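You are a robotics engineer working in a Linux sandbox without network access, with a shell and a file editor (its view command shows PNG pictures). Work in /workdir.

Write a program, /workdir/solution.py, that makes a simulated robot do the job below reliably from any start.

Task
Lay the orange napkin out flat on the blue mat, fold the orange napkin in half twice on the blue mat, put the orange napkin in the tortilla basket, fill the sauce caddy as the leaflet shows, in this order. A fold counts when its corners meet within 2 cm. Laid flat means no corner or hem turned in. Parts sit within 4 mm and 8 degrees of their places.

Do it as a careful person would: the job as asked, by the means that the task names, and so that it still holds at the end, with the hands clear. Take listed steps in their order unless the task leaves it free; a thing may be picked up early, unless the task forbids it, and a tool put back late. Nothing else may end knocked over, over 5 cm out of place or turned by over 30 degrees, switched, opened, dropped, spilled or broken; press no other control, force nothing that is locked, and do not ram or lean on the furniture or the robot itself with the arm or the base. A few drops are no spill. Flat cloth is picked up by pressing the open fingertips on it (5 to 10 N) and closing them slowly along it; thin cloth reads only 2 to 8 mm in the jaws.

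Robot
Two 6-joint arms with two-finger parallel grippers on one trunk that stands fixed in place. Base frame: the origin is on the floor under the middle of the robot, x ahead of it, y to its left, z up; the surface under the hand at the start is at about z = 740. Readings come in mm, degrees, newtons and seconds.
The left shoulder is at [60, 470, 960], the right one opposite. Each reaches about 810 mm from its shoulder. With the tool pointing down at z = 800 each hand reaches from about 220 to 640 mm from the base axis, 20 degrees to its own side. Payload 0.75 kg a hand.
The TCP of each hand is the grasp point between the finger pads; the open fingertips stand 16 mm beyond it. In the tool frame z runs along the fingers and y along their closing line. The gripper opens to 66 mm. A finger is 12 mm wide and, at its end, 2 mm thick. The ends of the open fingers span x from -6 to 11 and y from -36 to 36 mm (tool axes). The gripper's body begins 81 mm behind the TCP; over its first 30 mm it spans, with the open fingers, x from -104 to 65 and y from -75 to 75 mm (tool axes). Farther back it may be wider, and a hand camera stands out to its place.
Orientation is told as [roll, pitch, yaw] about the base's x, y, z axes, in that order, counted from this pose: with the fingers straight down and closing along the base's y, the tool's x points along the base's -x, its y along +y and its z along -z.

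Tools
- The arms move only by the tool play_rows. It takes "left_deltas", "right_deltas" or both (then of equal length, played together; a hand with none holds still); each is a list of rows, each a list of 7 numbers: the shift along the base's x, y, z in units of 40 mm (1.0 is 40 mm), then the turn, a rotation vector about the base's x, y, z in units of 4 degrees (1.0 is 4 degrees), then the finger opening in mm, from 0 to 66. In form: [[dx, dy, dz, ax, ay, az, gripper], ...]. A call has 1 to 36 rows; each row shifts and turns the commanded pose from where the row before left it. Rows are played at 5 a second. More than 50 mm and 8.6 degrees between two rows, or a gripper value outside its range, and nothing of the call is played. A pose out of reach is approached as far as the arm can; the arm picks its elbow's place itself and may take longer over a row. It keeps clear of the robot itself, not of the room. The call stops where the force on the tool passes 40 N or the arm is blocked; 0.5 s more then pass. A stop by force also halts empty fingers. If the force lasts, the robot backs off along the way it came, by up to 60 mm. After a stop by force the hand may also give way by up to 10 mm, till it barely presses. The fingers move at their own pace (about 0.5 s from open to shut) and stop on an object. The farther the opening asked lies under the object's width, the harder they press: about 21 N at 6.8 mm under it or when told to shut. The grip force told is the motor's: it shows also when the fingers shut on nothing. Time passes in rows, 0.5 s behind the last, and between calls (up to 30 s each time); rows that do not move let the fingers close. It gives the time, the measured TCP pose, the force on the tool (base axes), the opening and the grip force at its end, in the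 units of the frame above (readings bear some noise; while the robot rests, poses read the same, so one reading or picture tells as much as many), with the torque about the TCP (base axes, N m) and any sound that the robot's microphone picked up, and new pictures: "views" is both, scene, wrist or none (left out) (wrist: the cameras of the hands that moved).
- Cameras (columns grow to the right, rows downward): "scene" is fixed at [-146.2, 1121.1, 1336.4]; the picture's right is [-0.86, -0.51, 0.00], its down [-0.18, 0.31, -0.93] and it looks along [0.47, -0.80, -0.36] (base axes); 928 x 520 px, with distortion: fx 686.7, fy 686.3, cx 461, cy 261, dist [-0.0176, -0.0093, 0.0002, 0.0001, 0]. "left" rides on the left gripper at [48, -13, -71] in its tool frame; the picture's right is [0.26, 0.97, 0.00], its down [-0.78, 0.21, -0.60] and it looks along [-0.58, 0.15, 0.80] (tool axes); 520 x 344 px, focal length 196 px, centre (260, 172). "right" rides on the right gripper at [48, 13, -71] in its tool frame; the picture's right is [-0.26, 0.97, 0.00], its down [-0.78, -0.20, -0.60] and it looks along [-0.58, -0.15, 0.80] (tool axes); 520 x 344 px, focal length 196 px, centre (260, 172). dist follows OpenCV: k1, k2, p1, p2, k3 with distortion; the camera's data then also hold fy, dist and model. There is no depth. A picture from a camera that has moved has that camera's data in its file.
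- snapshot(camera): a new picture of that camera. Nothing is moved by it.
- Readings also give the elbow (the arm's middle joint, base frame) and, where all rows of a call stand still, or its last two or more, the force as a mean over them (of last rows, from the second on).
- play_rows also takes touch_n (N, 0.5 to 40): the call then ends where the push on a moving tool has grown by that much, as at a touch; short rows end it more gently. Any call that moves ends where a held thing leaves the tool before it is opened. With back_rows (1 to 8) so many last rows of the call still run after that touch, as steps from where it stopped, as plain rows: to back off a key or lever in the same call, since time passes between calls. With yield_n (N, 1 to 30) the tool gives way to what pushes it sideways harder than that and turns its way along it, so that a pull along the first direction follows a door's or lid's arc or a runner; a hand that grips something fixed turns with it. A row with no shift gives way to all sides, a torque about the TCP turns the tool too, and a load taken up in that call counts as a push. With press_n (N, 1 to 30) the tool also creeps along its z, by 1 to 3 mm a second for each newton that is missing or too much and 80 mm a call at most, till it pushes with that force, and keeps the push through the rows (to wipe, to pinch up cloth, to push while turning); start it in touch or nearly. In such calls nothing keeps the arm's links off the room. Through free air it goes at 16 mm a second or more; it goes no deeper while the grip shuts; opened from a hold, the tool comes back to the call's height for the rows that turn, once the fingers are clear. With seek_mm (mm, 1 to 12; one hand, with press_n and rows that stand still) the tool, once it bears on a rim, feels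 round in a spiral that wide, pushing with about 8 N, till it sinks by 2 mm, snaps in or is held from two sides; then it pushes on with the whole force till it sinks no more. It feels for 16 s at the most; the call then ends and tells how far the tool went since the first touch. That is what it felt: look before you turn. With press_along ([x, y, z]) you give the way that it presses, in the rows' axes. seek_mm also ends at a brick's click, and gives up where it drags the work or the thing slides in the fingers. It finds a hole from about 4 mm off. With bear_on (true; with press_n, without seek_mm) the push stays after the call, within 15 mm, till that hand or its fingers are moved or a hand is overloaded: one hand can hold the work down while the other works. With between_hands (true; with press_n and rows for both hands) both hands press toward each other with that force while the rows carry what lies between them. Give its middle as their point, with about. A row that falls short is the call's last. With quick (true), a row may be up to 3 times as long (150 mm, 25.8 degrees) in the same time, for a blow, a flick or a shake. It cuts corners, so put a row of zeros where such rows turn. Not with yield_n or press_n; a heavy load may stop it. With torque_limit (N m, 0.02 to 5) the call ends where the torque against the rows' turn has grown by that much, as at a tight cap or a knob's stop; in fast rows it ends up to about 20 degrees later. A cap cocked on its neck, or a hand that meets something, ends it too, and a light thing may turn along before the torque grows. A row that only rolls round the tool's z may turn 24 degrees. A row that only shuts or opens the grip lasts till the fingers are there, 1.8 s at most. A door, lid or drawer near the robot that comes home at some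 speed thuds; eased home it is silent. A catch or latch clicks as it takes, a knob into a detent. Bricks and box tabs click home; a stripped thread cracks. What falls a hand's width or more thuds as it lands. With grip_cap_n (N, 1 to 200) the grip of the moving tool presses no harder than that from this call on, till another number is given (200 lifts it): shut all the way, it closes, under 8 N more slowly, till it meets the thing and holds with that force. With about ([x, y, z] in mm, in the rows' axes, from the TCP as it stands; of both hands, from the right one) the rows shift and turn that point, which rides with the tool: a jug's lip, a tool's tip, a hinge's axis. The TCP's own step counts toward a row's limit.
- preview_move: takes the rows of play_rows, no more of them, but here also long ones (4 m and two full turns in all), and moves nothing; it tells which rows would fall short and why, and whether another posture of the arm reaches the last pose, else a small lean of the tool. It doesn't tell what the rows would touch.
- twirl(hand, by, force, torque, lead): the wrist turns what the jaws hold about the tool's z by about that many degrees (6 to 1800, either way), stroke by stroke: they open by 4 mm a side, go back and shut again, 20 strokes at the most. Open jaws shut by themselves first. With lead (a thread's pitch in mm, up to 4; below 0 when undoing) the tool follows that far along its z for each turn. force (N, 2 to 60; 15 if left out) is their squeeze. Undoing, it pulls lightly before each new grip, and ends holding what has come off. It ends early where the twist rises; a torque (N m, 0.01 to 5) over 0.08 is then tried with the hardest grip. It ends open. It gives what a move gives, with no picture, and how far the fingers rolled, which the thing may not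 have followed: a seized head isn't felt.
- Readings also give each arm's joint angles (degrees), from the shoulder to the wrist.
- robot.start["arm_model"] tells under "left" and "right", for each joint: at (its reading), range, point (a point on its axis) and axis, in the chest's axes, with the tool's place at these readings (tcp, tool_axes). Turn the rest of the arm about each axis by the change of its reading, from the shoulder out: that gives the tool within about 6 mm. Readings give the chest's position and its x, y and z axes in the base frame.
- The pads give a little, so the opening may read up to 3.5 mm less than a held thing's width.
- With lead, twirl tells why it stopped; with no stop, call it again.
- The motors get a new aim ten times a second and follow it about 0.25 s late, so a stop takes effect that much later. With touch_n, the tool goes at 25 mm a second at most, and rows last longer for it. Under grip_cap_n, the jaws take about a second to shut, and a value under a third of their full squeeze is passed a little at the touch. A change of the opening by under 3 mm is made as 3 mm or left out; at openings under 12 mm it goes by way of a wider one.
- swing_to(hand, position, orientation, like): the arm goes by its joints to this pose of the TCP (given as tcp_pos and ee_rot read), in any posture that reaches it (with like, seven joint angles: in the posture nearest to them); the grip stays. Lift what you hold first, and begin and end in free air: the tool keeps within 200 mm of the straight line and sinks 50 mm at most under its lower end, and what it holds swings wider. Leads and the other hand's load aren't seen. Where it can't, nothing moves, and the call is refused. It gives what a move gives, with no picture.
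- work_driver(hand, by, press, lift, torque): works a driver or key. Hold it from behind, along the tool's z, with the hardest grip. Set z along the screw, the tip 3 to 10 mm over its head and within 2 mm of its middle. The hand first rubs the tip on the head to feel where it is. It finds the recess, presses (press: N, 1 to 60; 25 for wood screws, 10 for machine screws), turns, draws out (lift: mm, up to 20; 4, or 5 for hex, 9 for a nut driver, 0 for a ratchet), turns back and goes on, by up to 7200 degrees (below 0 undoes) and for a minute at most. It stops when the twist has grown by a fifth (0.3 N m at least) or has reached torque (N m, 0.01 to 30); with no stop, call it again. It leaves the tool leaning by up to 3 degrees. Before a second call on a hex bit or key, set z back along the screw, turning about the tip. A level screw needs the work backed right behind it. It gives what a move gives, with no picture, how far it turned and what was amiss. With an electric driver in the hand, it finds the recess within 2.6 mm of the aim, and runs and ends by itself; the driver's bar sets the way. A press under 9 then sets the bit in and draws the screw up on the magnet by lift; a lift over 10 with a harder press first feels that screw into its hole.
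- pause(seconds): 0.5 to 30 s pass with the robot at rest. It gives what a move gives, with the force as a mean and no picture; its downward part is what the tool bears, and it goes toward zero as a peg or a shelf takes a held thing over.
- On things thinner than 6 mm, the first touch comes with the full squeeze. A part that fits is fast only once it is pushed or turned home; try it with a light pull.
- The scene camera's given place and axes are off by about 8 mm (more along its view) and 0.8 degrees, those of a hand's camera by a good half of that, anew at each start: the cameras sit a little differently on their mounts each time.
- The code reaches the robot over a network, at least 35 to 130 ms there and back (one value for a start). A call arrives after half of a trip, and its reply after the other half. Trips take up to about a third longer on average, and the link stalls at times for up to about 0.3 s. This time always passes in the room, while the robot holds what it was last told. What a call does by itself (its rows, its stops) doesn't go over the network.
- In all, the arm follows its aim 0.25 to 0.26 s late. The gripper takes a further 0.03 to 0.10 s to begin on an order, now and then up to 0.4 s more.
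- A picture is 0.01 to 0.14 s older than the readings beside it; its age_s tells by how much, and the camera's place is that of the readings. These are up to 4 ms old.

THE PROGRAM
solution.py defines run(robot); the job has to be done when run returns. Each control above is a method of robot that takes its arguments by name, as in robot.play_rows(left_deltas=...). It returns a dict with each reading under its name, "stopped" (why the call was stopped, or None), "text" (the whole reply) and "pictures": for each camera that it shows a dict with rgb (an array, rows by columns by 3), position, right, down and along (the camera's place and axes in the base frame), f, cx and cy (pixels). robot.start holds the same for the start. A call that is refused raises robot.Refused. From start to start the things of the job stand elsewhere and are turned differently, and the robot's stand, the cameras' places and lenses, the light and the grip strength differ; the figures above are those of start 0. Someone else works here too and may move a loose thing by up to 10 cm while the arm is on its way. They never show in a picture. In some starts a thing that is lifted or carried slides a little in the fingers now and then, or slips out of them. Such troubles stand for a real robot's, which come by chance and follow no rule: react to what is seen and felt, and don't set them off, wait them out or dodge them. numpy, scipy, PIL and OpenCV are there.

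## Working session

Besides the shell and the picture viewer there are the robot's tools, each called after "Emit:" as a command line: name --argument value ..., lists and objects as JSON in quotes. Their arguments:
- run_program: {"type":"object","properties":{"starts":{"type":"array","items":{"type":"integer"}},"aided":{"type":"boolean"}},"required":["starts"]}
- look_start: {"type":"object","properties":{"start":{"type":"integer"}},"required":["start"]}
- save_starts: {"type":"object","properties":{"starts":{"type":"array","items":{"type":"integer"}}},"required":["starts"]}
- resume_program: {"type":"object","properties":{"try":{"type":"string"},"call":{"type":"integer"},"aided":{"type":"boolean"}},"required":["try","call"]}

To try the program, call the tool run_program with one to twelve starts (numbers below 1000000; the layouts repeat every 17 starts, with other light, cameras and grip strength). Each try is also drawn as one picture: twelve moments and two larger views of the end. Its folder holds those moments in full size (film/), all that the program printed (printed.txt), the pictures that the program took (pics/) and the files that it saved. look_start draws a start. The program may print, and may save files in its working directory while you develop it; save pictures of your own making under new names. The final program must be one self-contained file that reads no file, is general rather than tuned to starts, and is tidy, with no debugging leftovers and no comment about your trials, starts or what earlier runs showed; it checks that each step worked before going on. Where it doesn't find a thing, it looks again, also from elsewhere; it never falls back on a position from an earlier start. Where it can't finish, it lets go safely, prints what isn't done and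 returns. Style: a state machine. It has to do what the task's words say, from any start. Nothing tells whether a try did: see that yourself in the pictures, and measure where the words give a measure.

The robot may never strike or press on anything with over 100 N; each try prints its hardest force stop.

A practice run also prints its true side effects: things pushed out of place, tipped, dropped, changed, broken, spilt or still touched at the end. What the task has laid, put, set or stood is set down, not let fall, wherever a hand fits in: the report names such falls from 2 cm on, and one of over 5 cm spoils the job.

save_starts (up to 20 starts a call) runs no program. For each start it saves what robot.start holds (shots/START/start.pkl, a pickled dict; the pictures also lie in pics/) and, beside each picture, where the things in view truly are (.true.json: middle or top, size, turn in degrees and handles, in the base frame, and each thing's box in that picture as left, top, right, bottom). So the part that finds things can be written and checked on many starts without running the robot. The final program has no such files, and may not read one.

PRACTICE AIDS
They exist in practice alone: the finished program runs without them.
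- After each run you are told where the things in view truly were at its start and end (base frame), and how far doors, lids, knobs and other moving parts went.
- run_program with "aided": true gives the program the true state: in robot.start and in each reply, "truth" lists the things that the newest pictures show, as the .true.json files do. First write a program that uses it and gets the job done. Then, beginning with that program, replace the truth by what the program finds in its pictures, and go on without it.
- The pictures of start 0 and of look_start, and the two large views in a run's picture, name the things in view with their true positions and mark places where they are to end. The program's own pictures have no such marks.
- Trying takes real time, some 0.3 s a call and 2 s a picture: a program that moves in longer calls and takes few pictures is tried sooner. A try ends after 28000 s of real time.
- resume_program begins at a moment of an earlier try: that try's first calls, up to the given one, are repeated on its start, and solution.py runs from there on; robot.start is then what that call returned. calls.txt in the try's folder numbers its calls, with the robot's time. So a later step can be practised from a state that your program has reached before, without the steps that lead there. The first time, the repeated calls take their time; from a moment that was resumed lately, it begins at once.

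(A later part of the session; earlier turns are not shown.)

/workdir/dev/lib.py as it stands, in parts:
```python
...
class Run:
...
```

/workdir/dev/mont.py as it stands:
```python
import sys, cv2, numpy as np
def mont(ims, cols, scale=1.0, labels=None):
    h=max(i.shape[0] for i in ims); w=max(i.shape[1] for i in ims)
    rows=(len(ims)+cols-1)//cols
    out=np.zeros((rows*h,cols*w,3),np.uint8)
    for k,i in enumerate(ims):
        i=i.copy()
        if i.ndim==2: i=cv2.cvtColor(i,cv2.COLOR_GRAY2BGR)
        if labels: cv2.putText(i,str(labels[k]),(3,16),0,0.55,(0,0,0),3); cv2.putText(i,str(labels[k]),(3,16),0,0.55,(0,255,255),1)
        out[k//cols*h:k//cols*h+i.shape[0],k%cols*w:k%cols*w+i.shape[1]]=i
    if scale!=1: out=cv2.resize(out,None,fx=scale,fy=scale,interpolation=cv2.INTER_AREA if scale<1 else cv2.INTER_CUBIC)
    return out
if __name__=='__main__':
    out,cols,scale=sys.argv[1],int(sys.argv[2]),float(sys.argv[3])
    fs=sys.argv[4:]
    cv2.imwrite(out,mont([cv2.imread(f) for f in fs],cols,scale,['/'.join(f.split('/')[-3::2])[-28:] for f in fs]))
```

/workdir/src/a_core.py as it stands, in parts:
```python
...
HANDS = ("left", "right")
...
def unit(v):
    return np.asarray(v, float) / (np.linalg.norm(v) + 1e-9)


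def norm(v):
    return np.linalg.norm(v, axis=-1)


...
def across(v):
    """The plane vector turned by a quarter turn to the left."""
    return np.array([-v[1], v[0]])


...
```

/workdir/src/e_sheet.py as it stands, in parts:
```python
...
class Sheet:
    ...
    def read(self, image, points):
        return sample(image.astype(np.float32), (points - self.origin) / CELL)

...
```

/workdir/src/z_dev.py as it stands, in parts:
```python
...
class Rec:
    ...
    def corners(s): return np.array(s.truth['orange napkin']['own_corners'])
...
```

```bash
cd /workdir; cat > dev/t17.py <<'EOF'
exec(open('/workdir/dev/lib.py').read())
rows=[]
for s in range(20,32):
    r=Run(f'026_start{s}'); M=r.marks; K={n:k for n,name,k,_ in r.L if name=='play_rows'}
    for q,(n,m) in enumerate(M):
        if m['name']=='state': st=m['to']
        if m['name']!='pinch' or st not in('spread','fold_once'): continue
        a=n
        while K[a].get('press_n'): a-=1
        for h,t in m['_tips'].items():
            if m[h[0]][2]=='N': continue
            c0=r.corners[a]; i=norm(c0[:,:2]-t[:2]).argmin()
            if norm(c0[i,:2]-t[:2])>35: continue
            ax0,t0=r.poses[a][h]; ax=r.poses[n][h][0]; y=unit(ax[:2,1]); sg=np.sign(y@(c0[:,:2].mean(0)-c0[i,:2])); y=y*sg; x=across(y); x*=np.sign(x@(c0[:,:2].mean(0)-c0[i,:2]))
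            f=lambda c,t:'%3.0f %3.0f %2.0f'%((c[i,:2]-t[:2])@y,(c[i,:2]-t[:2])@x,c[i,2]-742)
            w=r.replies[n+1][h+'_gripper_width']
            rows.append((w>0.5,s,n,'%s %s%d roll%4.1f>%4.1f calls%d move%3.0f %3.0f | pre %s | post %s | w%4.1f>%3.1f F%2.0f'%(h[0],m[h[0]][2],m[h[0]][1],np.degrees(ax0[2,1]*sg),np.degrees(ax[2,1]*sg),n-a,(t-t0)[:2]@y,(t-t0)[:2]@x,f(c0,t0),f(r.corners[n],t),m[h[0]][0],w,r.replies[n][h+'_finger_force'])))
for x in sorted(rows): print(int(x[0]),*x[1:])
EOF
python3 dev/t17.py
```

```text
0 22 125 r E38 roll 4.2> 3.9 calls5 move -1   0 | pre  -5 -13  9 | post  -4 -12  1 | w 7.3>0.0 F 9
0 24 121 l E36 roll 2.8> 2.0 calls2 move -4   5 | pre  -6  -9  1 | post  -4  -9  0 | w 0.8>0.4 F22
0 25 127 l E38 roll 3.6> 3.9 calls1 move  1   1 | pre  -5  -6  1 | post  -0  -7  1 | w 6.6>0.0 F16
0 26 85 r E38 roll 4.0> 3.4 calls5 move -4   2 | pre  -4  -6  1 | post   2  -3  2 | w 1.2>0.4 F24
0 27 96 l E38 roll 3.5> 3.7 calls5 move  0   1 | pre  -7  -5  2 | post  -7  -4  0 | w 4.0>0.0 F 3
0 27 109 l E38 roll 3.6> 3.9 calls5 move  0   3 | pre  -9  -5  3 | post  -8  -5  2 | w 5.0>0.2 F 4
0 27 151 r E38 roll 3.9> 4.3 calls5 move -0   3 | pre -11 -16  1 | post -10 -18  0 | w 7.7>0.0 F10
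0 27 167 l E50 roll 4.3> 4.6 calls5 move -2   3 | pre -11  -3  1 | post  -6  -4  0 | w 0.0>0.0 F 2
0 28 87 r E50 roll 4.4> 4.4 calls5 move -2   3 | pre  -1 -13  1 | post   2 -14  0 | w 0.0>0.0 F 8
1 20 132 l E38 roll 3.4> 4.4 calls5 move  5   3 | pre  -7 -11  3 | post  -4   3 22 | w 5.0>1.2 F 4
1 20 132 r E38 roll 4.2> 4.1 calls5 move  0   4 | pre -10 -11  1 | post  -3 -10  0 | w 1.6>1.6 F33
1 20 145 l E36 roll 3.1> 2.7 calls1 move -1   3 | pre  -1 -15  5 | post   2 -12 12 | w 1.2>1.2 F32
1 20 145 r E36 roll 3.1> 2.6 calls1 move -2   3 | pre  13 -15 10 | post   4 -16 11 | w 1.6>1.6 F29
1 21 52 r E38 roll 4.1> 4.4 calls1 move  0   0 | pre  -9  29  0 | post -10  29  0 | w 6.7>1.5 F18
1 21 107 l E38 roll 4.1> 3.7 calls5 move -4   5 | pre -18  -9  1 | post  -7  -8  1 | w 1.5>1.5 F33
1 21 107 r E38 roll 3.6> 4.3 calls5 move  4  -3 | pre -22  -5  1 | post -11  -5 12 | w 3.4>2.1 F 9
1 21 121 l E36 roll 3.1> 2.5 calls1 move -1   4 | pre  -1   2  3 | post   1   3 11 | w 1.5>1.5 F33
1 22 125 l E38 roll 3.7> 3.8 calls5 move  2  -1 | pre  -4  -7 12 | post  -5 -10 10 | w 7.3>1.8 F15
1 22 138 l E38 roll 3.8> 3.8 calls5 move -1   1 | pre  -6  -8 10 | post   0  -6 10 | w 3.9>1.8 F 8
1 22 138 r E38 roll 4.1> 3.9 calls5 move -2   0 | pre  -7 -12  5 | post  -4 -12  2 | w 6.2>1.6 F10
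1 22 155 l S36 roll 3.0> 1.2 calls5 move  5  -1 | pre  -8 -13  1 | post   0 -15 10 | w 1.8>1.8 F10
1 22 155 r S36 roll 2.5> 0.4 calls5 move  4   0 | pre  -2 -14  1 | post   0  -8  9 | w 1.6>1.3 F 5
1 23 69 l E38 roll 3.8> 3.3 calls5 move -4   5 | pre  -7 -20 11 | post  -2 -26  5 | w 2.7>1.8 F 5
1 23 114 l E38 roll 3.9> 4.7 calls1 move  3   6 | pre  -7  11 16 | post -14  13 11 | w 1.8>1.8 F33
1 23 114 r E38 roll 4.3> 5.0 calls1 move  6   1 | pre  16  18  3 | post  -0  23  0 | w 2.1>2.1 F33
1 23 142 l E38 roll 3.8> 3.8 calls1 move -0   1 | pre  -6  -5 11 | post   0  -4  8 | w 0.9>0.6 F33
1 23 156 l E38 roll 4.9> 5.6 calls1 move  2  -3 | pre  -1 -16  1 | post  -5 -15  3 | w 0.0>50.1 F26
1 23 156 r E38 roll 2.7> 2.6 calls1 move -1   2 | pre -10 -17  8 | post  -5 -12 15 | w 7.5>7.8 F17
1 23 163 l E50 roll 4.0> 4.1 calls5 move  1  -1 | pre  -4 -19  2 | post  -5 -18  2 | w50.7>1.2 F 1
1 24 90 l E38 roll 4.2> 5.0 calls5 move  4   5 | pre   1  -9 -1 | post   4  -7  6 | w 0.4>50.4 F33
1 24 90 r E38 roll 4.0> 4.5 calls5 move  1   4 | pre   1 -14  1 | post   7  -6  6 | w 1.7>1.7 F12
1 24 93 l E50 roll 4.0> 4.9 calls1 move  3   4 | pre  -6  -8  4 | post   4  -6 16 | w 1.5>1.5 F23
1 24 107 l E38 roll 3.8> 4.3 calls2 move  4   3 | pre  -2  -3  2 | post   2  -5 10 | w 5.3>1.5 F24
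1 24 107 r E38 roll 4.2> 4.1 calls2 move -2   1 | pre  -3 -13  3 | post  -7 -10  2 | w27.9>2.1 F33
1 24 121 r E36 roll 3.3> 1.9 calls2 move -5   7 | pre  -3 -15 14 | post  -8 -19 13 | w 1.5>1.5 F29
1 24 130 l E38 roll 4.0> 4.1 calls1 move -5  -0 | pre  -5  -1  4 | post  -3  10 13 | w15.4>1.3 F28
1 24 130 r E38 roll 3.8> 4.0 calls1 move -1   1 | pre   1 -15  1 | post   3 -15  1 | w 6.8>1.5 F16
1 24 147 l E36 roll 2.8> 2.4 calls5 move -2   5 | pre  -4   2  5 | post  -5   1  1 | w 1.5>1.5 F33
1 24 147 r E36 roll 3.3> 2.7 calls5 move -3   4 | pre  -9 -16  1 | post  -4  -9  6 | w 7.2>1.3 F11
1 25 127 r E38 roll 4.0> 4.1 calls1 move  0  -0 | pre   2 -11 14 | post  -2 -12  9 | w 7.7>1.5 F15
1 25 140 l E38 roll 3.8> 3.6 calls5 move -0   0 | pre  -3  -6  1 | post   2  -7  2 | w 0.7>0.7 F33
1 25 140 r E38 roll 3.9> 3.9 calls5 move  1  -1 | pre   0 -13 14 | post   3 -16 12 | w 7.8>1.5 F 5
1 25 154 l E36 roll 3.4> 2.4 calls1 move -3   5 | pre   0  -3 16 | post  -2 -10 12 | w 1.5>1.5 F24
1 25 154 r E36 roll 3.5> 2.7 calls1 move -3   4 | pre -15 -13  1 | post  -3 -15 12 | w 1.5>1.5 F32
1 26 85 l E38 roll 4.3> 5.0 calls5 move  2  -3 | pre  -9  12  7 | post  -7  11 17 | w 4.8>1.6 F 4
1 26 137 l E38 roll 3.5> 4.3 calls1 move  4   1 | pre  36   1  1 | post  19  -1  1 | w 1.6>1.6 F32
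1 26 137 r E38 roll 4.2> 4.1 calls1 move -5   3 | pre   3 -10  9 | post   3  -7 10 | w 0.0>49.6 F27
1 26 144 r E50 roll 4.2> 4.3 calls5 move -3   4 | pre -13 -11 12 | post   2  -1 12 | w 2.4>2.0 F 7
1 26 162 l E38 roll 3.4> 3.2 calls5 move -3   2 | pre  -8  -5 19 | post   3  -9 11 | w 1.6>1.6 F33
1 26 162 r E38 roll 4.1> 4.5 calls5 move  1  -3 | pre  -5 -18  1 | post  -2 -17 18 | w 4.0>1.6 F 6
1 27 96 r E38 roll 3.9> 4.1 calls5 move  2   1 | pre  -8 -14  9 | post  -8 -13  9 | w 1.6>1.6 F28
1 27 109 r E38 roll 4.2> 4.2 calls5 move -0   1 | pre  -9 -15  8 | post -12 -17  6 | w 8.6>1.4 F11
1 27 118 l E38 roll 3.8> 4.4 calls1 move  4   2 | pre -11  -6  8 | post  -6  -3 12 | w 1.4>1.4 F27
1 27 118 r E38 roll 3.8> 4.0 calls1 move  1   1 | pre  -9 -16 10 | post  -8 -15  9 | w 1.6>1.6 F26
1 27 151 l E38 roll 3.7> 4.0 calls5 move  3   3 | pre -10  -5  1 | post  -8  -7  1 | w 6.4>1.4 F 9
1 27 160 l E38 roll 4.2> 4.4 calls1 move  3   3 | pre  -9  -6  1 | post  -7  -5  0 | w 0.0>49.8 F19
1 27 160 r E38 roll 4.2> 4.0 calls1 move -4  -0 | pre -15 -14  1 | post  -8 -14  0 | w 1.8>1.7 F27
1 28 80 l E38 roll 4.2> 4.3 calls1 move -1  -1 | pre   2  -2  1 | post   0  11  0 | w 0.7>0.7 F24
1 28 80 r E38 roll 3.9> 4.0 calls1 move -1   4 | pre   4 -10  1 | post   2 -13  0 | w 0.0>49.6 F19
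1 28 127 l E38 roll 4.1> 4.9 calls5 move  5   3 | pre  -1   5 -1 | post  -1   8 -2 | w 1.7>1.7 F24
1 28 127 r E38 roll 4.1> 3.9 calls5 move -3   4 | pre  -7 -14  1 | post  -2 -16  1 | w 6.5>1.7 F 8
1 30 84 l E38 roll 3.9> 5.0 calls5 move  7  -3 | pre  15   3  3 | post   7   5  1 | w 0.0>50.1 F26
1 30 84 r E38 roll 4.1> 3.6 calls5 move -5   1 | pre  -6  -9  1 | post  -0  -5  5 | w 1.7>1.7 F10
1 30 87 l E50 roll 4.2> 4.6 calls1 move  2  -4 | pre   3  -1  5 | post   2  -0 11 | w 1.6>1.4 F18
1 30 135 l E38 roll 4.1> 4.1 calls5 move -2   1 | pre  -3  -5 12 | post   0  -8  0 | w 0.0>50.4 F11
1 30 135 r E38 roll 4.0> 4.0 calls5 move  2   1 | pre  -5 -15 12 | post   0 -14 13 | w 4.8>4.8 F 5
1 30 142 l E50 roll 4.4> 4.5 calls5 move  4   1 | pre  -8  -6  9 | post   1 -11 11 | w 2.3>2.2 F 5
1 31 85 l E38 roll 3.9> 4.4 calls1 move -0   4 | pre -11  -7  0 | post  -8  -4  5 | w 1.5>1.5 F33
1 31 85 r E38 roll 4.1> 4.2 calls1 move  2   3 | pre -11 -17 12 | post -11 -19 14 | w 1.5>1.5 F33
1 31 99 l S36 roll 3.3> 0.7 calls1 move  4   1 | pre   3 -11  2 | post   7  -7  0 | w 1.5>1.5 F33
1 31 99 r S36 roll 3.2> 0.4 calls1 move  1   0 | pre   2 -16  1 | post   7 -17  0 | w 0.0>48.0 F26
1 31 102 r S48 roll 2.8> 1.8 calls1 move 16   1 | pre  24  -7  1 | post   8  -7  0 | w 0.0>44.7 F24
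1 31 113 l S36 roll 3.0> 1.4 calls5 move  6  -0 | pre   7  -3  1 | post   8   1  1 | w 1.5>1.5 F33
1 31 113 r S36 roll 2.7> 0.7 calls5 move  4  -1 | pre  13 -12  1 | post   4 -10  9 | w 8.1>1.5 F11
```

```bash
cd /workdir; cat > dev/t18.py <<'EOF'
exec(open('/workdir/dev/lib.py').read())
for s,a,b in ((27,91,97),(22,120,126),(31,84,86)):
    r=Run(f'026_start{s}'); K={n:k for n,name,k,_ in r.L if name=='play_rows'}
    for n in range(a,b+1):
        p=r.replies[n]; print(s,n,p['t'],*['%s g%s z%.1f w%.1f ff%.0f F%s |'%(h[0],str([round(x[6]) for x in K[n][h+'_deltas']][-9:]).replace(' ',''),r.poses[n][h][1][2],p[h+'_gripper_width'],p[h+'_finger_force'],np.round(p[h+'_force']).astype(int)) for h in HANDS])
print(r.replies[85]['text'][:900])
EOF
python3 dev/t18.py
```

```text
27 91 161.6 l g[38,38,38] z745.7 w37.6 ff0 F[-1  0  1] | r g[38,38,38] z745.4 w38.0 ff0 F[0 2 2] |
27 92 165.2 l g[38,32,25,19,13,6,0,0,0] z742.7 w6.8 ff11 F[-3  3 10] | r g[38,32,25,19,13,6,0,0,0] z745.0 w1.6 ff26 F[-2 -1  8] |
27 93 166.3 l g[0,0,0] z742.9 w5.0 ff4 F[-4  1  4] | r g[0,0,0] z744.9 w1.6 ff27 F[-2 -2 10] |
27 94 167.5 l g[0,0,0] z742.7 w4.6 ff6 F[-6  5 12] | r g[0,0,0] z744.9 w1.6 ff27 F[-2 -2  8] |
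27 95 168.6 l g[0,0,0] z742.8 w3.8 ff3 F[-4  4  5] | r g[0,0,0] z744.9 w1.6 ff27 F[-4 -4  8] |
27 96 169.8 l g[0,0,0] z742.7 w4.0 ff3 F[-7  7 11] | r g[0,0,0] z744.9 w1.6 ff28 F[-3 -4 10] |
27 97 170.8 l g[0,0] z769.1 w0.0 ff21 F[ 0  0 -3] | r g[0,0] z771.5 w1.6 ff27 F[-1 -1 -4] |
22 120 226.0 l g[38,38] z746.4 w38.0 ff0 F[1 0 1] | r g[38,38] z747.6 w38.0 ff0 F[0 1 3] |
22 121 229.7 l g[38,32,25,19,13,6,0,0,0] z743.5 w7.5 ff16 F[-3  2  9] | r g[38,32,25,19,13,6,0,0,0] z744.3 w7.8 ff10 F[-3 -3 10] |
22 122 230.9 l g[0,0,0] z743.6 w7.5 ff17 F[-2  2  8] | r g[0,0,0] z744.3 w7.8 ff9 F[-2 -2  9] |
22 123 232.1 l g[0,0,0] z743.7 w7.5 ff16 F[-4  5  8] | r g[0,0,0] z744.3 w7.8 ff9 F[-3 -4  9] |
22 124 233.3 l g[0,0,0] z743.6 w7.3 ff15 F[-4  4 10] | r g[0,0,0] z744.4 w7.5 ff9 F[-5 -4  7] |
22 125 234.5 l g[0,0,0] z743.7 w7.3 ff15 F[-4  5  8] | r g[0,0,0] z744.5 w7.3 ff9 F[-5 -6  8] |
22 126 235.6 l g[0,0] z772.7 w1.8 ff28 F[-1  0 -3] | r g[0,0] z773.4 w0.0 ff22 F[ 0  1 -2] |
31 84 159.9 l g[38,38,38] z747.1 w37.8 ff0 F[ 0 -1  1] | r g[38,38,38] z746.5 w37.8 ff0 F[-3 -3  2] |
31 85 163.5 l g[38,32,25,19,13,6,0,0,0] z744.4 w1.5 ff33 F[0 0 5] | r g[38,32,25,19,13,6,0,0,0] z745.7 w1.5 ff33 F[-3 -4 11] |
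31 86 164.6 l g[0,0] z771.0 w1.5 ff33 F[ 0  0 -2] | r g[0,0] z773.0 w1.5 ff33 F[ 0  0 -3] |
t: 163.5
left_tcp_pos: [314.7, 175.5, 760.1]
left_ee_rot: [3.4, 13.9, -102.1]
left_force: [-0.5, 0.5, 4.9]
left_ft_torque: [-0.09, -0.05, 0.01]
left_gripper_width: 1.5
left_finger_force: 33.4
left_joint angles: [55.5, 33.0, 0.0, 105.8, -16.4, 49.6, -35.5]
left_elbow: [181.0, 294.0, 1178.8]
right_tcp_pos: [271.2, -80.9, 759.8]
right_ee_rot: [-6.0, 2.1, 85.0]
right_force: [-2.7, -4.1, 10.8]
right_ft_torque: [-0.1, -0.01, -0.07]
right_gripper_width: 1.5
right_finger_force: 33.1
right_joint angles: [64.4, 36.3, 0.0, 97.7, -8.9, 46.3, -14.6]
right_elbow: [157.9, -267.0, 1166.0]
left joints allow a turn about the tool's z of: [140.0, -210.0]
right joints allow a turn about the tool's z of: [190.0, -160.0]
chest position: [-0.4, 0.0, 960.0]
chest axes: [[1.0, 0.0, 0.0002], [0.0, 1.0, 0.0001], [-0.0002, -0.0001, 1.0]]
```

```bash
cd /workdir; for s in 20 21 22 23 24 25 26 27 28 29 30 31; do awk -v s=$s '/== state/{st=$3} /force|blocked|left the|out of reach|!! gap|== slip|== lost|thud|body|Traceback/{print s,st,substr($0,1,190)}' runs/026_start$s/dev.txt | sed 's/ C \[\[.*\]\]//' | grep -v "gap arms [0-9][0-9][0-9]* room -\?[0-4]$"; done
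```

```text
20 to=spread 64 play_ w18 t 105.2 {'touch_n': 4} stopped in row 6 (right hand): the force on the tool changed by as much as was asked; the commanded pose now lies on the row's line, as far along as the t
20 to=spread    !! gap arms 7 room 167
20 to=spread 96 play_ w20 t 174.0 {'touch_n': 4} stopped in row 7 (right hand): the force on the tool changed by as much as was asked; the commanded pose now lies on the row's line, as far along as the t
21 to=spread 57 play_ w10 t 94.3 {'touch_n': 4} stopped in row 4 (right hand): the force on the tool changed by as much as was asked; the commanded pose now lies on the row's line, as far along as the to
21 to=spread    !! gap arms -5 room 70
21 to=spread    !! gap arms 15 room 156
21 to=spread 74 play_ w17 t 138.2  stopped in row 8 (left hand): the held thing left the tool; the commanded pose is now the measured one l [ 199  143 1066] [ -3  -2 -87] F[0 0 2] w0.0 r [ 214 -126 1056]
21 to=spread == slip why=stoppedinrow8(lefthand):theheldthingleftthetool;thecommandedposeisnowthemeasuredone 
21 to=spread    !! gap arms 8 room 93
21 to=fill    !! gap arms 632 room -14
21 to=fill    !! gap arms 634 room -16
21 to=fill 276 play_ w3 t 480.0  stopped in row 5 (right hand): the force on the tool passed its limit at 45 N (the readings are from after the stop); the commanded pose is now the measured one r [ 747
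21 to=fill    !! gap arms 633 room -10
21 to=fill    !! gap arms 624 room -10
22 to=spread    !! gap arms -1 room 145
22 to=spread    !! gap arms 14 room 162
22 to=spread 81 play_ w29 t 144.2  stopped in row 17 (left hand): the held thing left the tool; the commanded pose is now the measured one l [ 216  144 1123] [  2  -7 -74] F[ 1 -1  1] w0.5 r [ 220 -120 1
22 to=spread == slip why=stoppedinrow17(lefthand):theheldthingleftthetool;thecommandedposeisnowthemeasuredone 
22 to=spread    !! gap arms -1 room 74
22 to=spread    !! gap arms -8 room 140
22 to=spread 113 play_ w23 t 211.1 {'touch_n': 4} stopped in row 11 (left hand): the force on the tool changed by as much as was asked; the commanded pose now lies on the row's line, as far along as the 
22 to=spread 126 play_ w8 t 235.6  stopped in row 2 (right hand): the held thing left the tool; the commanded pose is now the measured one l [303 154 788] [  4   0 -93] F[-1  0 -3] w1.8 r [ 292 -100  788
22 to=fold_twice == lost why=None 
22 to=fold_twice 199 play_ w13 t 364.4 {'press_n': 7, 'press_along': [0, 0, -1]} stopped in row 12 (left hand): the force on the tool passed its limit at 45 N (the readings are from after the stop); the comm
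23 to=spread 56 play_ w26 t 87.9 {'touch_n': 4} stopped in row 8 (left hand): the force on the tool changed by as much as was asked; the commanded pose now lies on the row's line, as far along as the too
23 to=spread 74 play_ w18 t 125.0 {'touch_n': 4} stopped in row 10 (left hand): the held thing left the tool; the commanded pose is now the measured one l [ 357   80 1124] [ 17 -18 -92] F[ 2 -3  3] w0.0 
23 to=spread == slip why=None 
23 to=spread 119 play_ w16 t 220.5 {'touch_n': 4} stopped in row 8 (right hand): the force on the tool changed by as much as was asked; the commanded pose now lies on the row's line, as far along as the 
23 to=spread 147 play_ w14 t 275.4 {'touch_n': 4} stopped in row 7 (right hand): the force on the tool changed by as much as was asked; the commanded pose now lies on the row's line, as far along as the 
23 to=spread    !! gap arms 6 room 76
23 to=spread 154 play_ w7 t 291.8  stopped in row 15 (left hand): the arm was blocked (arm near the other arm); the commanded pose is now the measured one ('left', 'row 15: the arm would meet the other a
23 to=spread 159 play_ w8 t 304.4 {'press_n': 7, 'press_along': [0, 0, -1]}  ('left', "row 3: the arm would meet the robot's body; short by 2.0 mm and 0.0 degrees") l [580  49 768] [ -4 -39  10] F[-7  6 
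23 to=spread 160 play_ w5 t 305.1 {'press_n': 7, 'press_along': [0, 0, -1]}  ('left', "row 1: the arm would meet the robot's body; short by 0.0 mm and 0.0 degrees") l [580  49 768] [ -4 -39  10] F[-6  3 
23 to=spread 161 play_ w5 t 305.9 {'press_n': 7, 'press_along': [0, 0, -1]}  ('left', "row 1: the arm would meet the robot's body; short by 0.0 mm and 0.0 degrees") l [580  49 768] [ -4 -39  10] F[-6  3 
23 to=spread 162 play_ w5 t 306.7 {'press_n': 7, 'press_along': [0, 0, -1]}  ('left', "row 1: the arm would meet the robot's body; short by 0.0 mm and 0.0 degrees") l [580  49 768] [ -4 -39  10] F[-8  5 
23 to=spread 163 play_ w5 t 307.4 {'press_n': 7, 'press_along': [0, 0, -1]}  ('left', "row 1: the arm would meet the robot's body; short by 0.0 mm and 0.0 degrees") l [580  49 768] [ -4 -39  10] F[-8  6 
23 to=spread    !! gap arms 6 room 170
23 to=spread == slip why=None 
24 to=spread 98 play_ w5 t 172.8 {'touch_n': 4} stopped in row 2 (left hand): the force on the tool changed by as much as was asked; the commanded pose now lies on the row's line, as far along as the too
24 to=fold_once == lost why=None 
25 to=spread 88 play_ w9 t 161.1 {'touch_n': 4} stopped in row 4 (left hand): the force on the tool changed by as much as was asked; the commanded pose now lies on the row's line, as far along as the too
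25 to=spread 128 play_ w7 t 241.8  stopped in row 2 (left hand): the held thing left the tool; the commanded pose is now the measured one l [283 102 786] [  5   0 -85] F[-1  0 -2] w0.0 r [ 318 -158  786]
25 to=fold_twice 174 play_ w8 t 319.2   ('left', "row 19: the arm would meet the robot's body; short by 17.0 mm and 0.0 degrees") l [261 156 821] [ -7 -42   9] F[ 0 -1  3] w46.9 r [ 344 -327 1025] [-2 -5 67]
25 to=fold_twice 175 play_ w3 t 320.1   ('left', "row 1: the arm would meet the robot's body; short by 16.0 mm and 0.0 degrees") l [261 156 820] [ -7 -42   9] F[ 2 -1  2] w46.9 r [ 344 -327 1025] [-2 -5 67] 
25 to=fold_twice 176 play_ w1 t 320.9   ('left', "row 1: the arm would meet the robot's body; short by 16.0 mm and 0.0 degrees") l [261 157 820] [ -7 -42   9] F[0 0 2] w46.9 r [ 344 -327 1025] [-2 -5 67] F[3
25 to=fold_twice 177 play_ w1 t 321.6   ('left', "row 1: the arm would meet the robot's body; short by 15.0 mm and 0.0 degrees") l [261 157 820] [ -7 -42   9] F[1 0 2] w46.9 r [ 344 -327 1025] [-2 -5 67] F[3
25 to=fold_twice 178 play_ w2 t 322.5   ('left', "row 1: the arm would meet the robot's body; short by 7.0 mm and 0.0 degrees") l [261 157 820] [ -7 -42   9] F[ 0 -2  1] w46.9 C [[260,167,744],[255,167,744],
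25 to=fold_twice 179 play_ w1 t 323.3   ('left', "row 1: the arm would meet the robot's body; short by 7.0 mm and 0.0 degrees") l [261 157 820] [ -7 -42   9] F[0 0 2] w46.9 C [[260,167,744],[255,167,744],[24
25 to=fold_twice 180 play_ w2 t 324.1   ('left', "row 1: the arm would meet the robot's body; short by 7.0 mm and 0.0 degrees") l [261 157 820] [ -7 -42   9] F[ 0 -1  1] w46.9 C [[260,167,744],[255,167,744],
25 to=fold_twice 181 play_ w2 t 324.9   ('left', "row 1: the arm would meet the robot's body; short by 7.0 mm and 0.0 degrees") l [261 157 819] [ -7 -42   9] F[ 0 -2  2] w46.9 C [[260,167,744],[255,167,744],
25 to=fold_twice 182 play_ w1 t 325.7 {'press_n': 7, 'press_along': [0, 0, -1]}  ('left', "row 1: the arm would meet the robot's body; short by 1.0 mm and 0.0 degrees") l [261 157 819] [ -7 -42   9] F[1 0 1]
25 to=fold_twice 183 play_ w1 t 326.5 {'press_n': 7, 'press_along': [0, 0, -1]}  ('left', "row 1: the arm would meet the robot's body; short by 1.0 mm and 0.0 degrees") l [261 157 818] [ -7 -42   8] F[-1  0 
25 to=fold_twice 184 play_ w1 t 327.3 {'press_n': 7, 'press_along': [0, 0, -1]}  ('left', "row 1: the arm would meet the robot's body; short by 1.0 mm and 0.0 degrees") l [261 157 818] [ -7 -42   8] F[0 0 3]
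25 to=fold_twice 185 play_ w2 t 328.1 {'press_n': 7, 'press_along': [0, 0, -1]}  ('left', "row 1: the arm would meet the robot's body; short by 1.0 mm and 0.0 degrees") l [261 157 817] [ -7 -42   8] F[ 1 -1 
25 to=fold_twice 186 play_ w1 t 328.9 {'press_n': 7, 'press_along': [0, 0, -1]}  ('left', "row 1: the arm would meet the robot's body; short by 1.0 mm and 0.0 degrees") l [261 157 817] [ -7 -42   8] F[ 0 -1 
25 to=fold_twice == lost why=None 
25 to=fold_twice 193 play_ w7 t 343.8   ('left', "row 19: the arm would meet the robot's body; short by 18.0 mm and 0.0 degrees") l [261 153 820] [ -8 -42   9] F[0 0 2] w52.9 r [ 344 -327 1026] [-2 -5 67] F[
25 to=fold_twice 194 play_ w2 t 344.6   ('left', "row 1: the arm would meet the robot's body; short by 15.0 mm and 0.0 degrees") l [261 153 820] [ -8 -42   9] F[0 0 1] w52.9 r [ 344 -327 1026] [-2 -5 67] F[2
25 to=fold_twice 195 play_ w2 t 345.4   ('left', "row 1: the arm would meet the robot's body; short by 15.0 mm and 0.0 degrees") l [261 153 820] [ -8 -42   9] F[ 0 -1  1] w52.9 r [ 344 -327 1026] [-2 -5 67] 
25 to=fold_twice 196 play_ w2 t 346.2   ('left', "row 1: the arm would meet the robot's body; short by 15.0 mm and 0.0 degrees") l [260 153 820] [ -8 -42   9] F[ 0 -1  1] w52.9 r [ 344 -327 1026] [-2 -5 67] 
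25 to=fold_twice 197 play_ w2 t 347.0   ('left', "row 1: the arm would meet the robot's body; short by 7.0 mm and 0.0 degrees") l [260 154 819] [ -8 -42   9] F[ 0 -1  1] w52.9 C [[260,167,744],[255,167,744],
25 to=fold_twice 198 play_ w1 t 347.8   ('left', "row 1: the arm would meet the robot's body; short by 7.0 mm and 0.0 degrees") l [260 154 819] [ -8 -42   9] F[ 1 -1  1] w52.9 C [[260,167,744],[255,167,744],
25 to=fold_twice 199 play_ w2 t 348.6   ('left', "row 1: the arm would meet the robot's body; short by 6.0 mm and 0.0 degrees") l [260 154 819] [ -8 -42   9] F[-1  0  1] w52.9 C [[260,167,744],[255,167,744],
25 to=fold_twice 200 play_ w2 t 349.4   ('left', "row 1: the arm would meet the robot's body; short by 7.0 mm and 0.0 degrees") l [260 154 819] [ -8 -42   9] F[1 0 2] w52.9 C [[260,167,744],[255,167,744],[24
25 to=fold_twice 201 play_ w1 t 350.2 {'press_n': 7, 'press_along': [0, 0, -1]}  ('left', "row 1: the arm would meet the robot's body; short by 1.0 mm and 0.0 degrees") l [260 154 819] [ -7 -42   9] F[0 0 2]
25 to=fold_twice 202 play_ w1 t 351.0 {'press_n': 7, 'press_along': [0, 0, -1]}  ('left', "row 1: the arm would meet the robot's body; short by 1.0 mm and 0.0 degrees") l [260 154 818] [ -7 -42   9] F[0 0 2]
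25 to=fold_twice 203 play_ w2 t 351.8 {'press_n': 7, 'press_along': [0, 0, -1]}  ('left', "row 1: the arm would meet the robot's body; short by 1.0 mm and 0.0 degrees") l [260 154 818] [ -7 -42   9] F[0 0 2]
25 to=fold_twice 204 play_ w1 t 352.6 {'press_n': 7, 'press_along': [0, 0, -1]}  ('left', "row 1: the arm would meet the robot's body; short by 1.0 mm and 0.0 degrees") l [260 154 817] [ -8 -42   9] F[-1 -1 
25 to=fold_twice 205 play_ w1 t 353.4 {'press_n': 7, 'press_along': [0, 0, -1]}  ('left', "row 1: the arm would meet the robot's body; short by 1.0 mm and 0.0 degrees") l [260 154 817] [ -8 -42   9] F[ 0 -1 
25 to=fold_twice == lost why=None 
25 to=fold_twice 212 play_ w8 t 368.3   ('left', "row 19: the arm would meet the robot's body; short by 17.0 mm and 0.0 degrees") l [263 153 820] [ -8 -41   9] F[ 0 -1  2] w53.0 r [ 345 -328 1024] [-2 -6 67]
25 to=fold_twice 213 play_ w1 t 369.1   ('left', "row 1: the arm would meet the robot's body; short by 17.0 mm and 1.0 degrees") l [263 154 819] [ -8 -41   9] F[ 0 -1  2] w53.0 r [ 345 -328 1024] [-2 -6 67] 
25 to=fold_twice 214 play_ w2 t 370.0   ('left', "row 1: the arm would meet the robot's body; short by 17.0 mm and 1.0 degrees") l [263 154 819] [ -8 -41   9] F[ 1 -2  2] w53.0 r [ 345 -328 1024] [-2 -6 67] 
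25 to=fold_twice 215 play_ w2 t 370.8   ('left', "row 1: the arm would meet the robot's body; short by 17.0 mm and 0.0 degrees") l [263 154 819] [ -8 -41   9] F[ 0 -1  2] w53.0 r [ 345 -328 1023] [-2 -6 67] 
25 to=fold_twice 216 play_ w2 t 371.6   ('left', "row 1: the arm would meet the robot's body; short by 7.0 mm and 0.0 degrees") l [262 154 819] [ -8 -41   9] F[0 0 2] w53.0 C [[260,167,744],[255,167,744],[24
25 to=fold_twice 217 play_ w2 t 372.4   ('left', "row 1: the arm would meet the robot's body; short by 7.0 mm and 0.0 degrees") l [262 154 819] [ -8 -41   9] F[ 0 -1  2] w53.0 C [[260,167,744],[255,167,744],
25 to=fold_twice 218 play_ w1 t 373.2   ('left', "row 1: the arm would meet the robot's body; short by 7.0 mm and 0.0 degrees") l [262 154 819] [ -8 -41   9] F[0 0 1] w53.0 C [[260,167,744],[255,167,744],[24
25 to=fold_twice 219 play_ w2 t 374.0   ('left', "row 1: the arm would meet the robot's body; short by 7.0 mm and 0.0 degrees") l [262 154 819] [ -8 -41   9] F[0 0 2] w53.0 C [[260,167,744],[255,167,744],[24
25 to=fold_twice 220 play_ w1 t 374.8 {'press_n': 7, 'press_along': [0, 0, -1]}  ('left', "row 1: the arm would meet the robot's body; short by 1.0 mm and 0.0 degrees") l [262 154 818] [ -8 -41   9] F[1 0 2]
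25 to=fold_twice 221 play_ w1 t 375.6 {'press_n': 7, 'press_along': [0, 0, -1]}  ('left', "row 1: the arm would meet the robot's body; short by 1.0 mm and 0.0 degrees") l [262 154 818] [ -8 -41   9] F[ 1 -1 
25 to=fold_twice 222 play_ w1 t 376.4 {'press_n': 7, 'press_along': [0, 0, -1]}  ('left', "row 1: the arm would meet the robot's body; short by 1.0 mm and 0.0 degrees") l [262 154 818] [ -8 -41   9] F[ 0 -1 
25 to=fold_twice 223 play_ w1 t 377.2 {'press_n': 7, 'press_along': [0, 0, -1]}  ('left', "row 1: the arm would meet the robot's body; short by 1.0 mm and 0.0 degrees") l [262 154 818] [ -8 -41   9] F[ 0 -1 
25 to=fold_twice 224 play_ w1 t 378.0 {'press_n': 7, 'press_along': [0, 0, -1]}  ('left', "row 1: the arm would meet the robot's body; short by 1.0 mm and 0.0 degrees") l [262 154 818] [ -8 -41   9] F[ 1 -1 
25 to=fold_twice == lost why=None 
26 to=spread 57 play_ w26 t 91.3 {'touch_n': 4} stopped in row 8 (left hand): the force on the tool changed by as much as was asked; the commanded pose now lies on the row's line, as far along as the too
26 to=spread    !! gap arms 9 room 126
26 to=spread    !! gap arms -2 room 71
26 to=spread    !! gap arms 1 room 114
26 to=spread 72 play_ w8 t 126.0 {'touch_n': 4} stopped in row 6 (left hand): the force on the tool changed by as much as was asked; the commanded pose now lies on the row's line, as far along as the too
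26 to=spread    !! gap arms 13 room 125
26 to=spread    !! gap arms 14 room 147
26 to=spread    !! gap arms 12 room 159
26 to=spread 116 play_ w9 t 222.7 {'touch_n': 4} stopped in row 3 (right hand): the force on the tool changed by as much as was asked; the commanded pose now lies on the row's line, as far along as the t
26 to=spread 149 play_ w14 t 291.5 {'touch_n': 4} stopped in row 7 (right hand): the force on the tool changed by as much as was asked; the commanded pose now lies on the row's line, as far along as the 
26 to=spread    !! gap arms -12 room 141
26 to=spread 167 play_ w7 t 329.1 {'touch_n': 4} stopped in row 2 (right hand): the force on the tool changed by as much as was asked; the commanded pose now lies on the row's line, as far along as the t
26 to=spread 168 play_ w42 t 334.1  stopped in row 21 (left hand): the force on the tool passed its limit at 40 N (the readings are from after the stop); the commanded pose is now the measured one l [464
26 to=spread == slip why=stoppedinrow21(lefthand):theforceonthetoolpasseditslimitat40N(thereadingsarefromafterthestop);thecommandedposeisnowthemeasuredone 
26 to=spread    !! gap arms 3 room 49
26 to=fill 249 play_ w4 t 447.1   ('right', "row 9: the arm would meet the robot's body; short by 4.0 mm and 0.0 degrees") r [ 182 -420  911] [ -1 -26  22] F[2 0 1] w65.6 C [[455,113,759],[515,-63,753]
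26 to=fill 253 play_ w3 t 451.1   ('right', "row 5: the arm would meet the robot's body; short by 9.0 mm and 0.0 degrees") r [ 184 -468  913] [ -2 -26  -3] F[2 0 1] w65.6 C [[455,113,759],[515,-63,753]
26 to=fill 377 play_ w3 t 597.4   ('right', "row 6: the arm would meet the robot's body; short by 12.0 mm and 5.0 degrees") r [ 186 -462  912] [ -2 -24   8] F[ 2 -2  1] w65.6 C [[455,113,759],[515,-63,
26 to=fill 378 play_ w1 t 598.2   ('right', "row 1: the arm would meet the robot's body; short by 12.0 mm and 5.0 degrees") r [ 186 -462  911] [ -2 -24   8] F[3 0 2] w65.6 C [[455,113,759],[515,-63,753
26 to=fill 379 play_ w1 t 599.0   ('right', "row 1: the arm would meet the robot's body; short by 12.0 mm and 5.0 degrees") r [ 186 -462  911] [ -2 -24   8] F[ 2 -2  0] w65.6 C [[455,113,759],[515,-63,
26 to=fill 380 play_ w2 t 599.8   ('right', "row 1: the arm would meet the robot's body; short by 13.0 mm and 5.0 degrees") r [ 186 -462  911] [ -2 -24   8] F[ 1 -1  1] w65.6 C [[455,113,759],[515,-63,
27 to=spread    !! gap arms 10 room 89
27 to=spread 83 play_ w8 t 144.0 {'touch_n': 4} stopped in row 3 (left hand): the force on the tool changed by as much as was asked; the commanded pose now lies on the row's line, as far along as the too
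27 to=spread 97 play_ w9 t 170.8  stopped in row 2 (left hand): the held thing left the tool; the commanded pose is now the measured one l [313 144 783] [  5   3 -98] F[ 0  0 -3] w0.0 r [ 304 -121  786] 
27 to=spread    !! gap arms 7 room 76
27 to=spread    !! gap arms 8 room 155
27 to=spread 138 play_ w12 t 242.6 {'touch_n': 4} stopped in row 4 (left hand): the force on the tool changed by as much as was asked; the commanded pose now lies on the row's line, as far along as the t
27 to=spread 152 play_ w7 t 270.2  stopped in row 2 (right hand): the held thing left the tool; the commanded pose is now the measured one l [291 137 784] [  5   2 -98] F[-1  0 -4] w1.4 r [ 276 -119  784
27 to=spread 168 play_ w9 t 296.6  stopped in row 1 (left hand): the held thing left the tool; the commanded pose is now the measured one l [286 137 773] [  6   2 -98] F[-1  1 -1] w0.0 r [ 274 -124  771]
27 to=spread    !! gap arms 2 room 113
27 to=spread 184 play_ w8 t 322.8 {'touch_n': 4} stopped in row 2 (right hand): the force on the tool changed by as much as was asked; the commanded pose now lies on the row's line, as far along as the t
28 to=spread 133 play_ w49 t 252.8  stopped in row 21 (right hand): the held thing left the tool; the commanded pose is now the measured one l [534 142 782] [ -1   1 -86] F[-6  4  1] w1.7 r [ 535 -121  7
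28 to=spread == slip why=stoppedinrow21(righthand):theheldthingleftthetool;thecommandedposeisnowthemeasuredone 
28 to=spread    !! gap arms 5 room 82
28 to=spread    !! gap arms 5 room 179
28 to=spread 151 play_ w13 t 288.6 {'touch_n': 4} stopped in row 4 (left hand): the force on the tool changed by as much as was asked; the commanded pose now lies on the row's line, as far along as the t
30 to=spread 57 play_ w21 t 93.8 {'touch_n': 4} stopped in row 4 (left hand): the force on the tool changed by as much as was asked; the commanded pose now lies on the row's line, as far along as the too
30 to=spread    !! gap arms 0 room 152
30 to=spread    !! gap arms 6 room 133
30 to=spread    !! gap arms -1 room 193
30 to=spread 71 play_ w10 t 129.2 {'touch_n': 4} stopped in row 5 (right hand): the force on the tool changed by as much as was asked; the commanded pose now lies on the row's line, as far along as the t
30 to=spread    !! gap arms -2 room 148
30 to=spread    !! gap arms 9 room 95
30 to=spread    !! gap arms 6 room 179
30 to=spread 105 play_ w14 t 211.8 {'touch_n': 4} stopped in row 3 (right hand): the force on the tool changed by as much as was asked; the commanded pose now lies on the row's line, as far along as the 
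31 to=spread 57 play_ w29 t 95.7 {'touch_n': 4} stopped in row 8 (left hand): the force on the tool changed by as much as was asked; the commanded pose now lies on the row's line, as far along as the too
31 to=spread 75 play_ w11 t 136.0 {'touch_n': 4} stopped in row 6 (left hand): the force on the tool changed by as much as was asked; the commanded pose now lies on the row's line, as far along as the to
31 to=fold_twice 136 play_ w13 t 251.3 {'press_n': 7, 'press_along': [0, 0, -1]} stopped in row 13 (left hand): the force on the tool passed its limit at 44 N (the readings are from after the stop); the comm
31 to=fold_twice 140 play_ w12 t 258.3 {'press_n': 7, 'press_along': [0, 0, -1]} stopped in row 12 (left hand): the force on the tool passed its limit at 51 N (the readings are from after the stop); the comm
31 to=fill 280 play_ w5 t 448.9  stopped in row 8 (right hand): the held thing left the tool; the commanded pose is now the measured one r [ 352 -313  929] [-3 -6 34] F[ 0  1 -2] w0.0 C [[205,-97,748],
```

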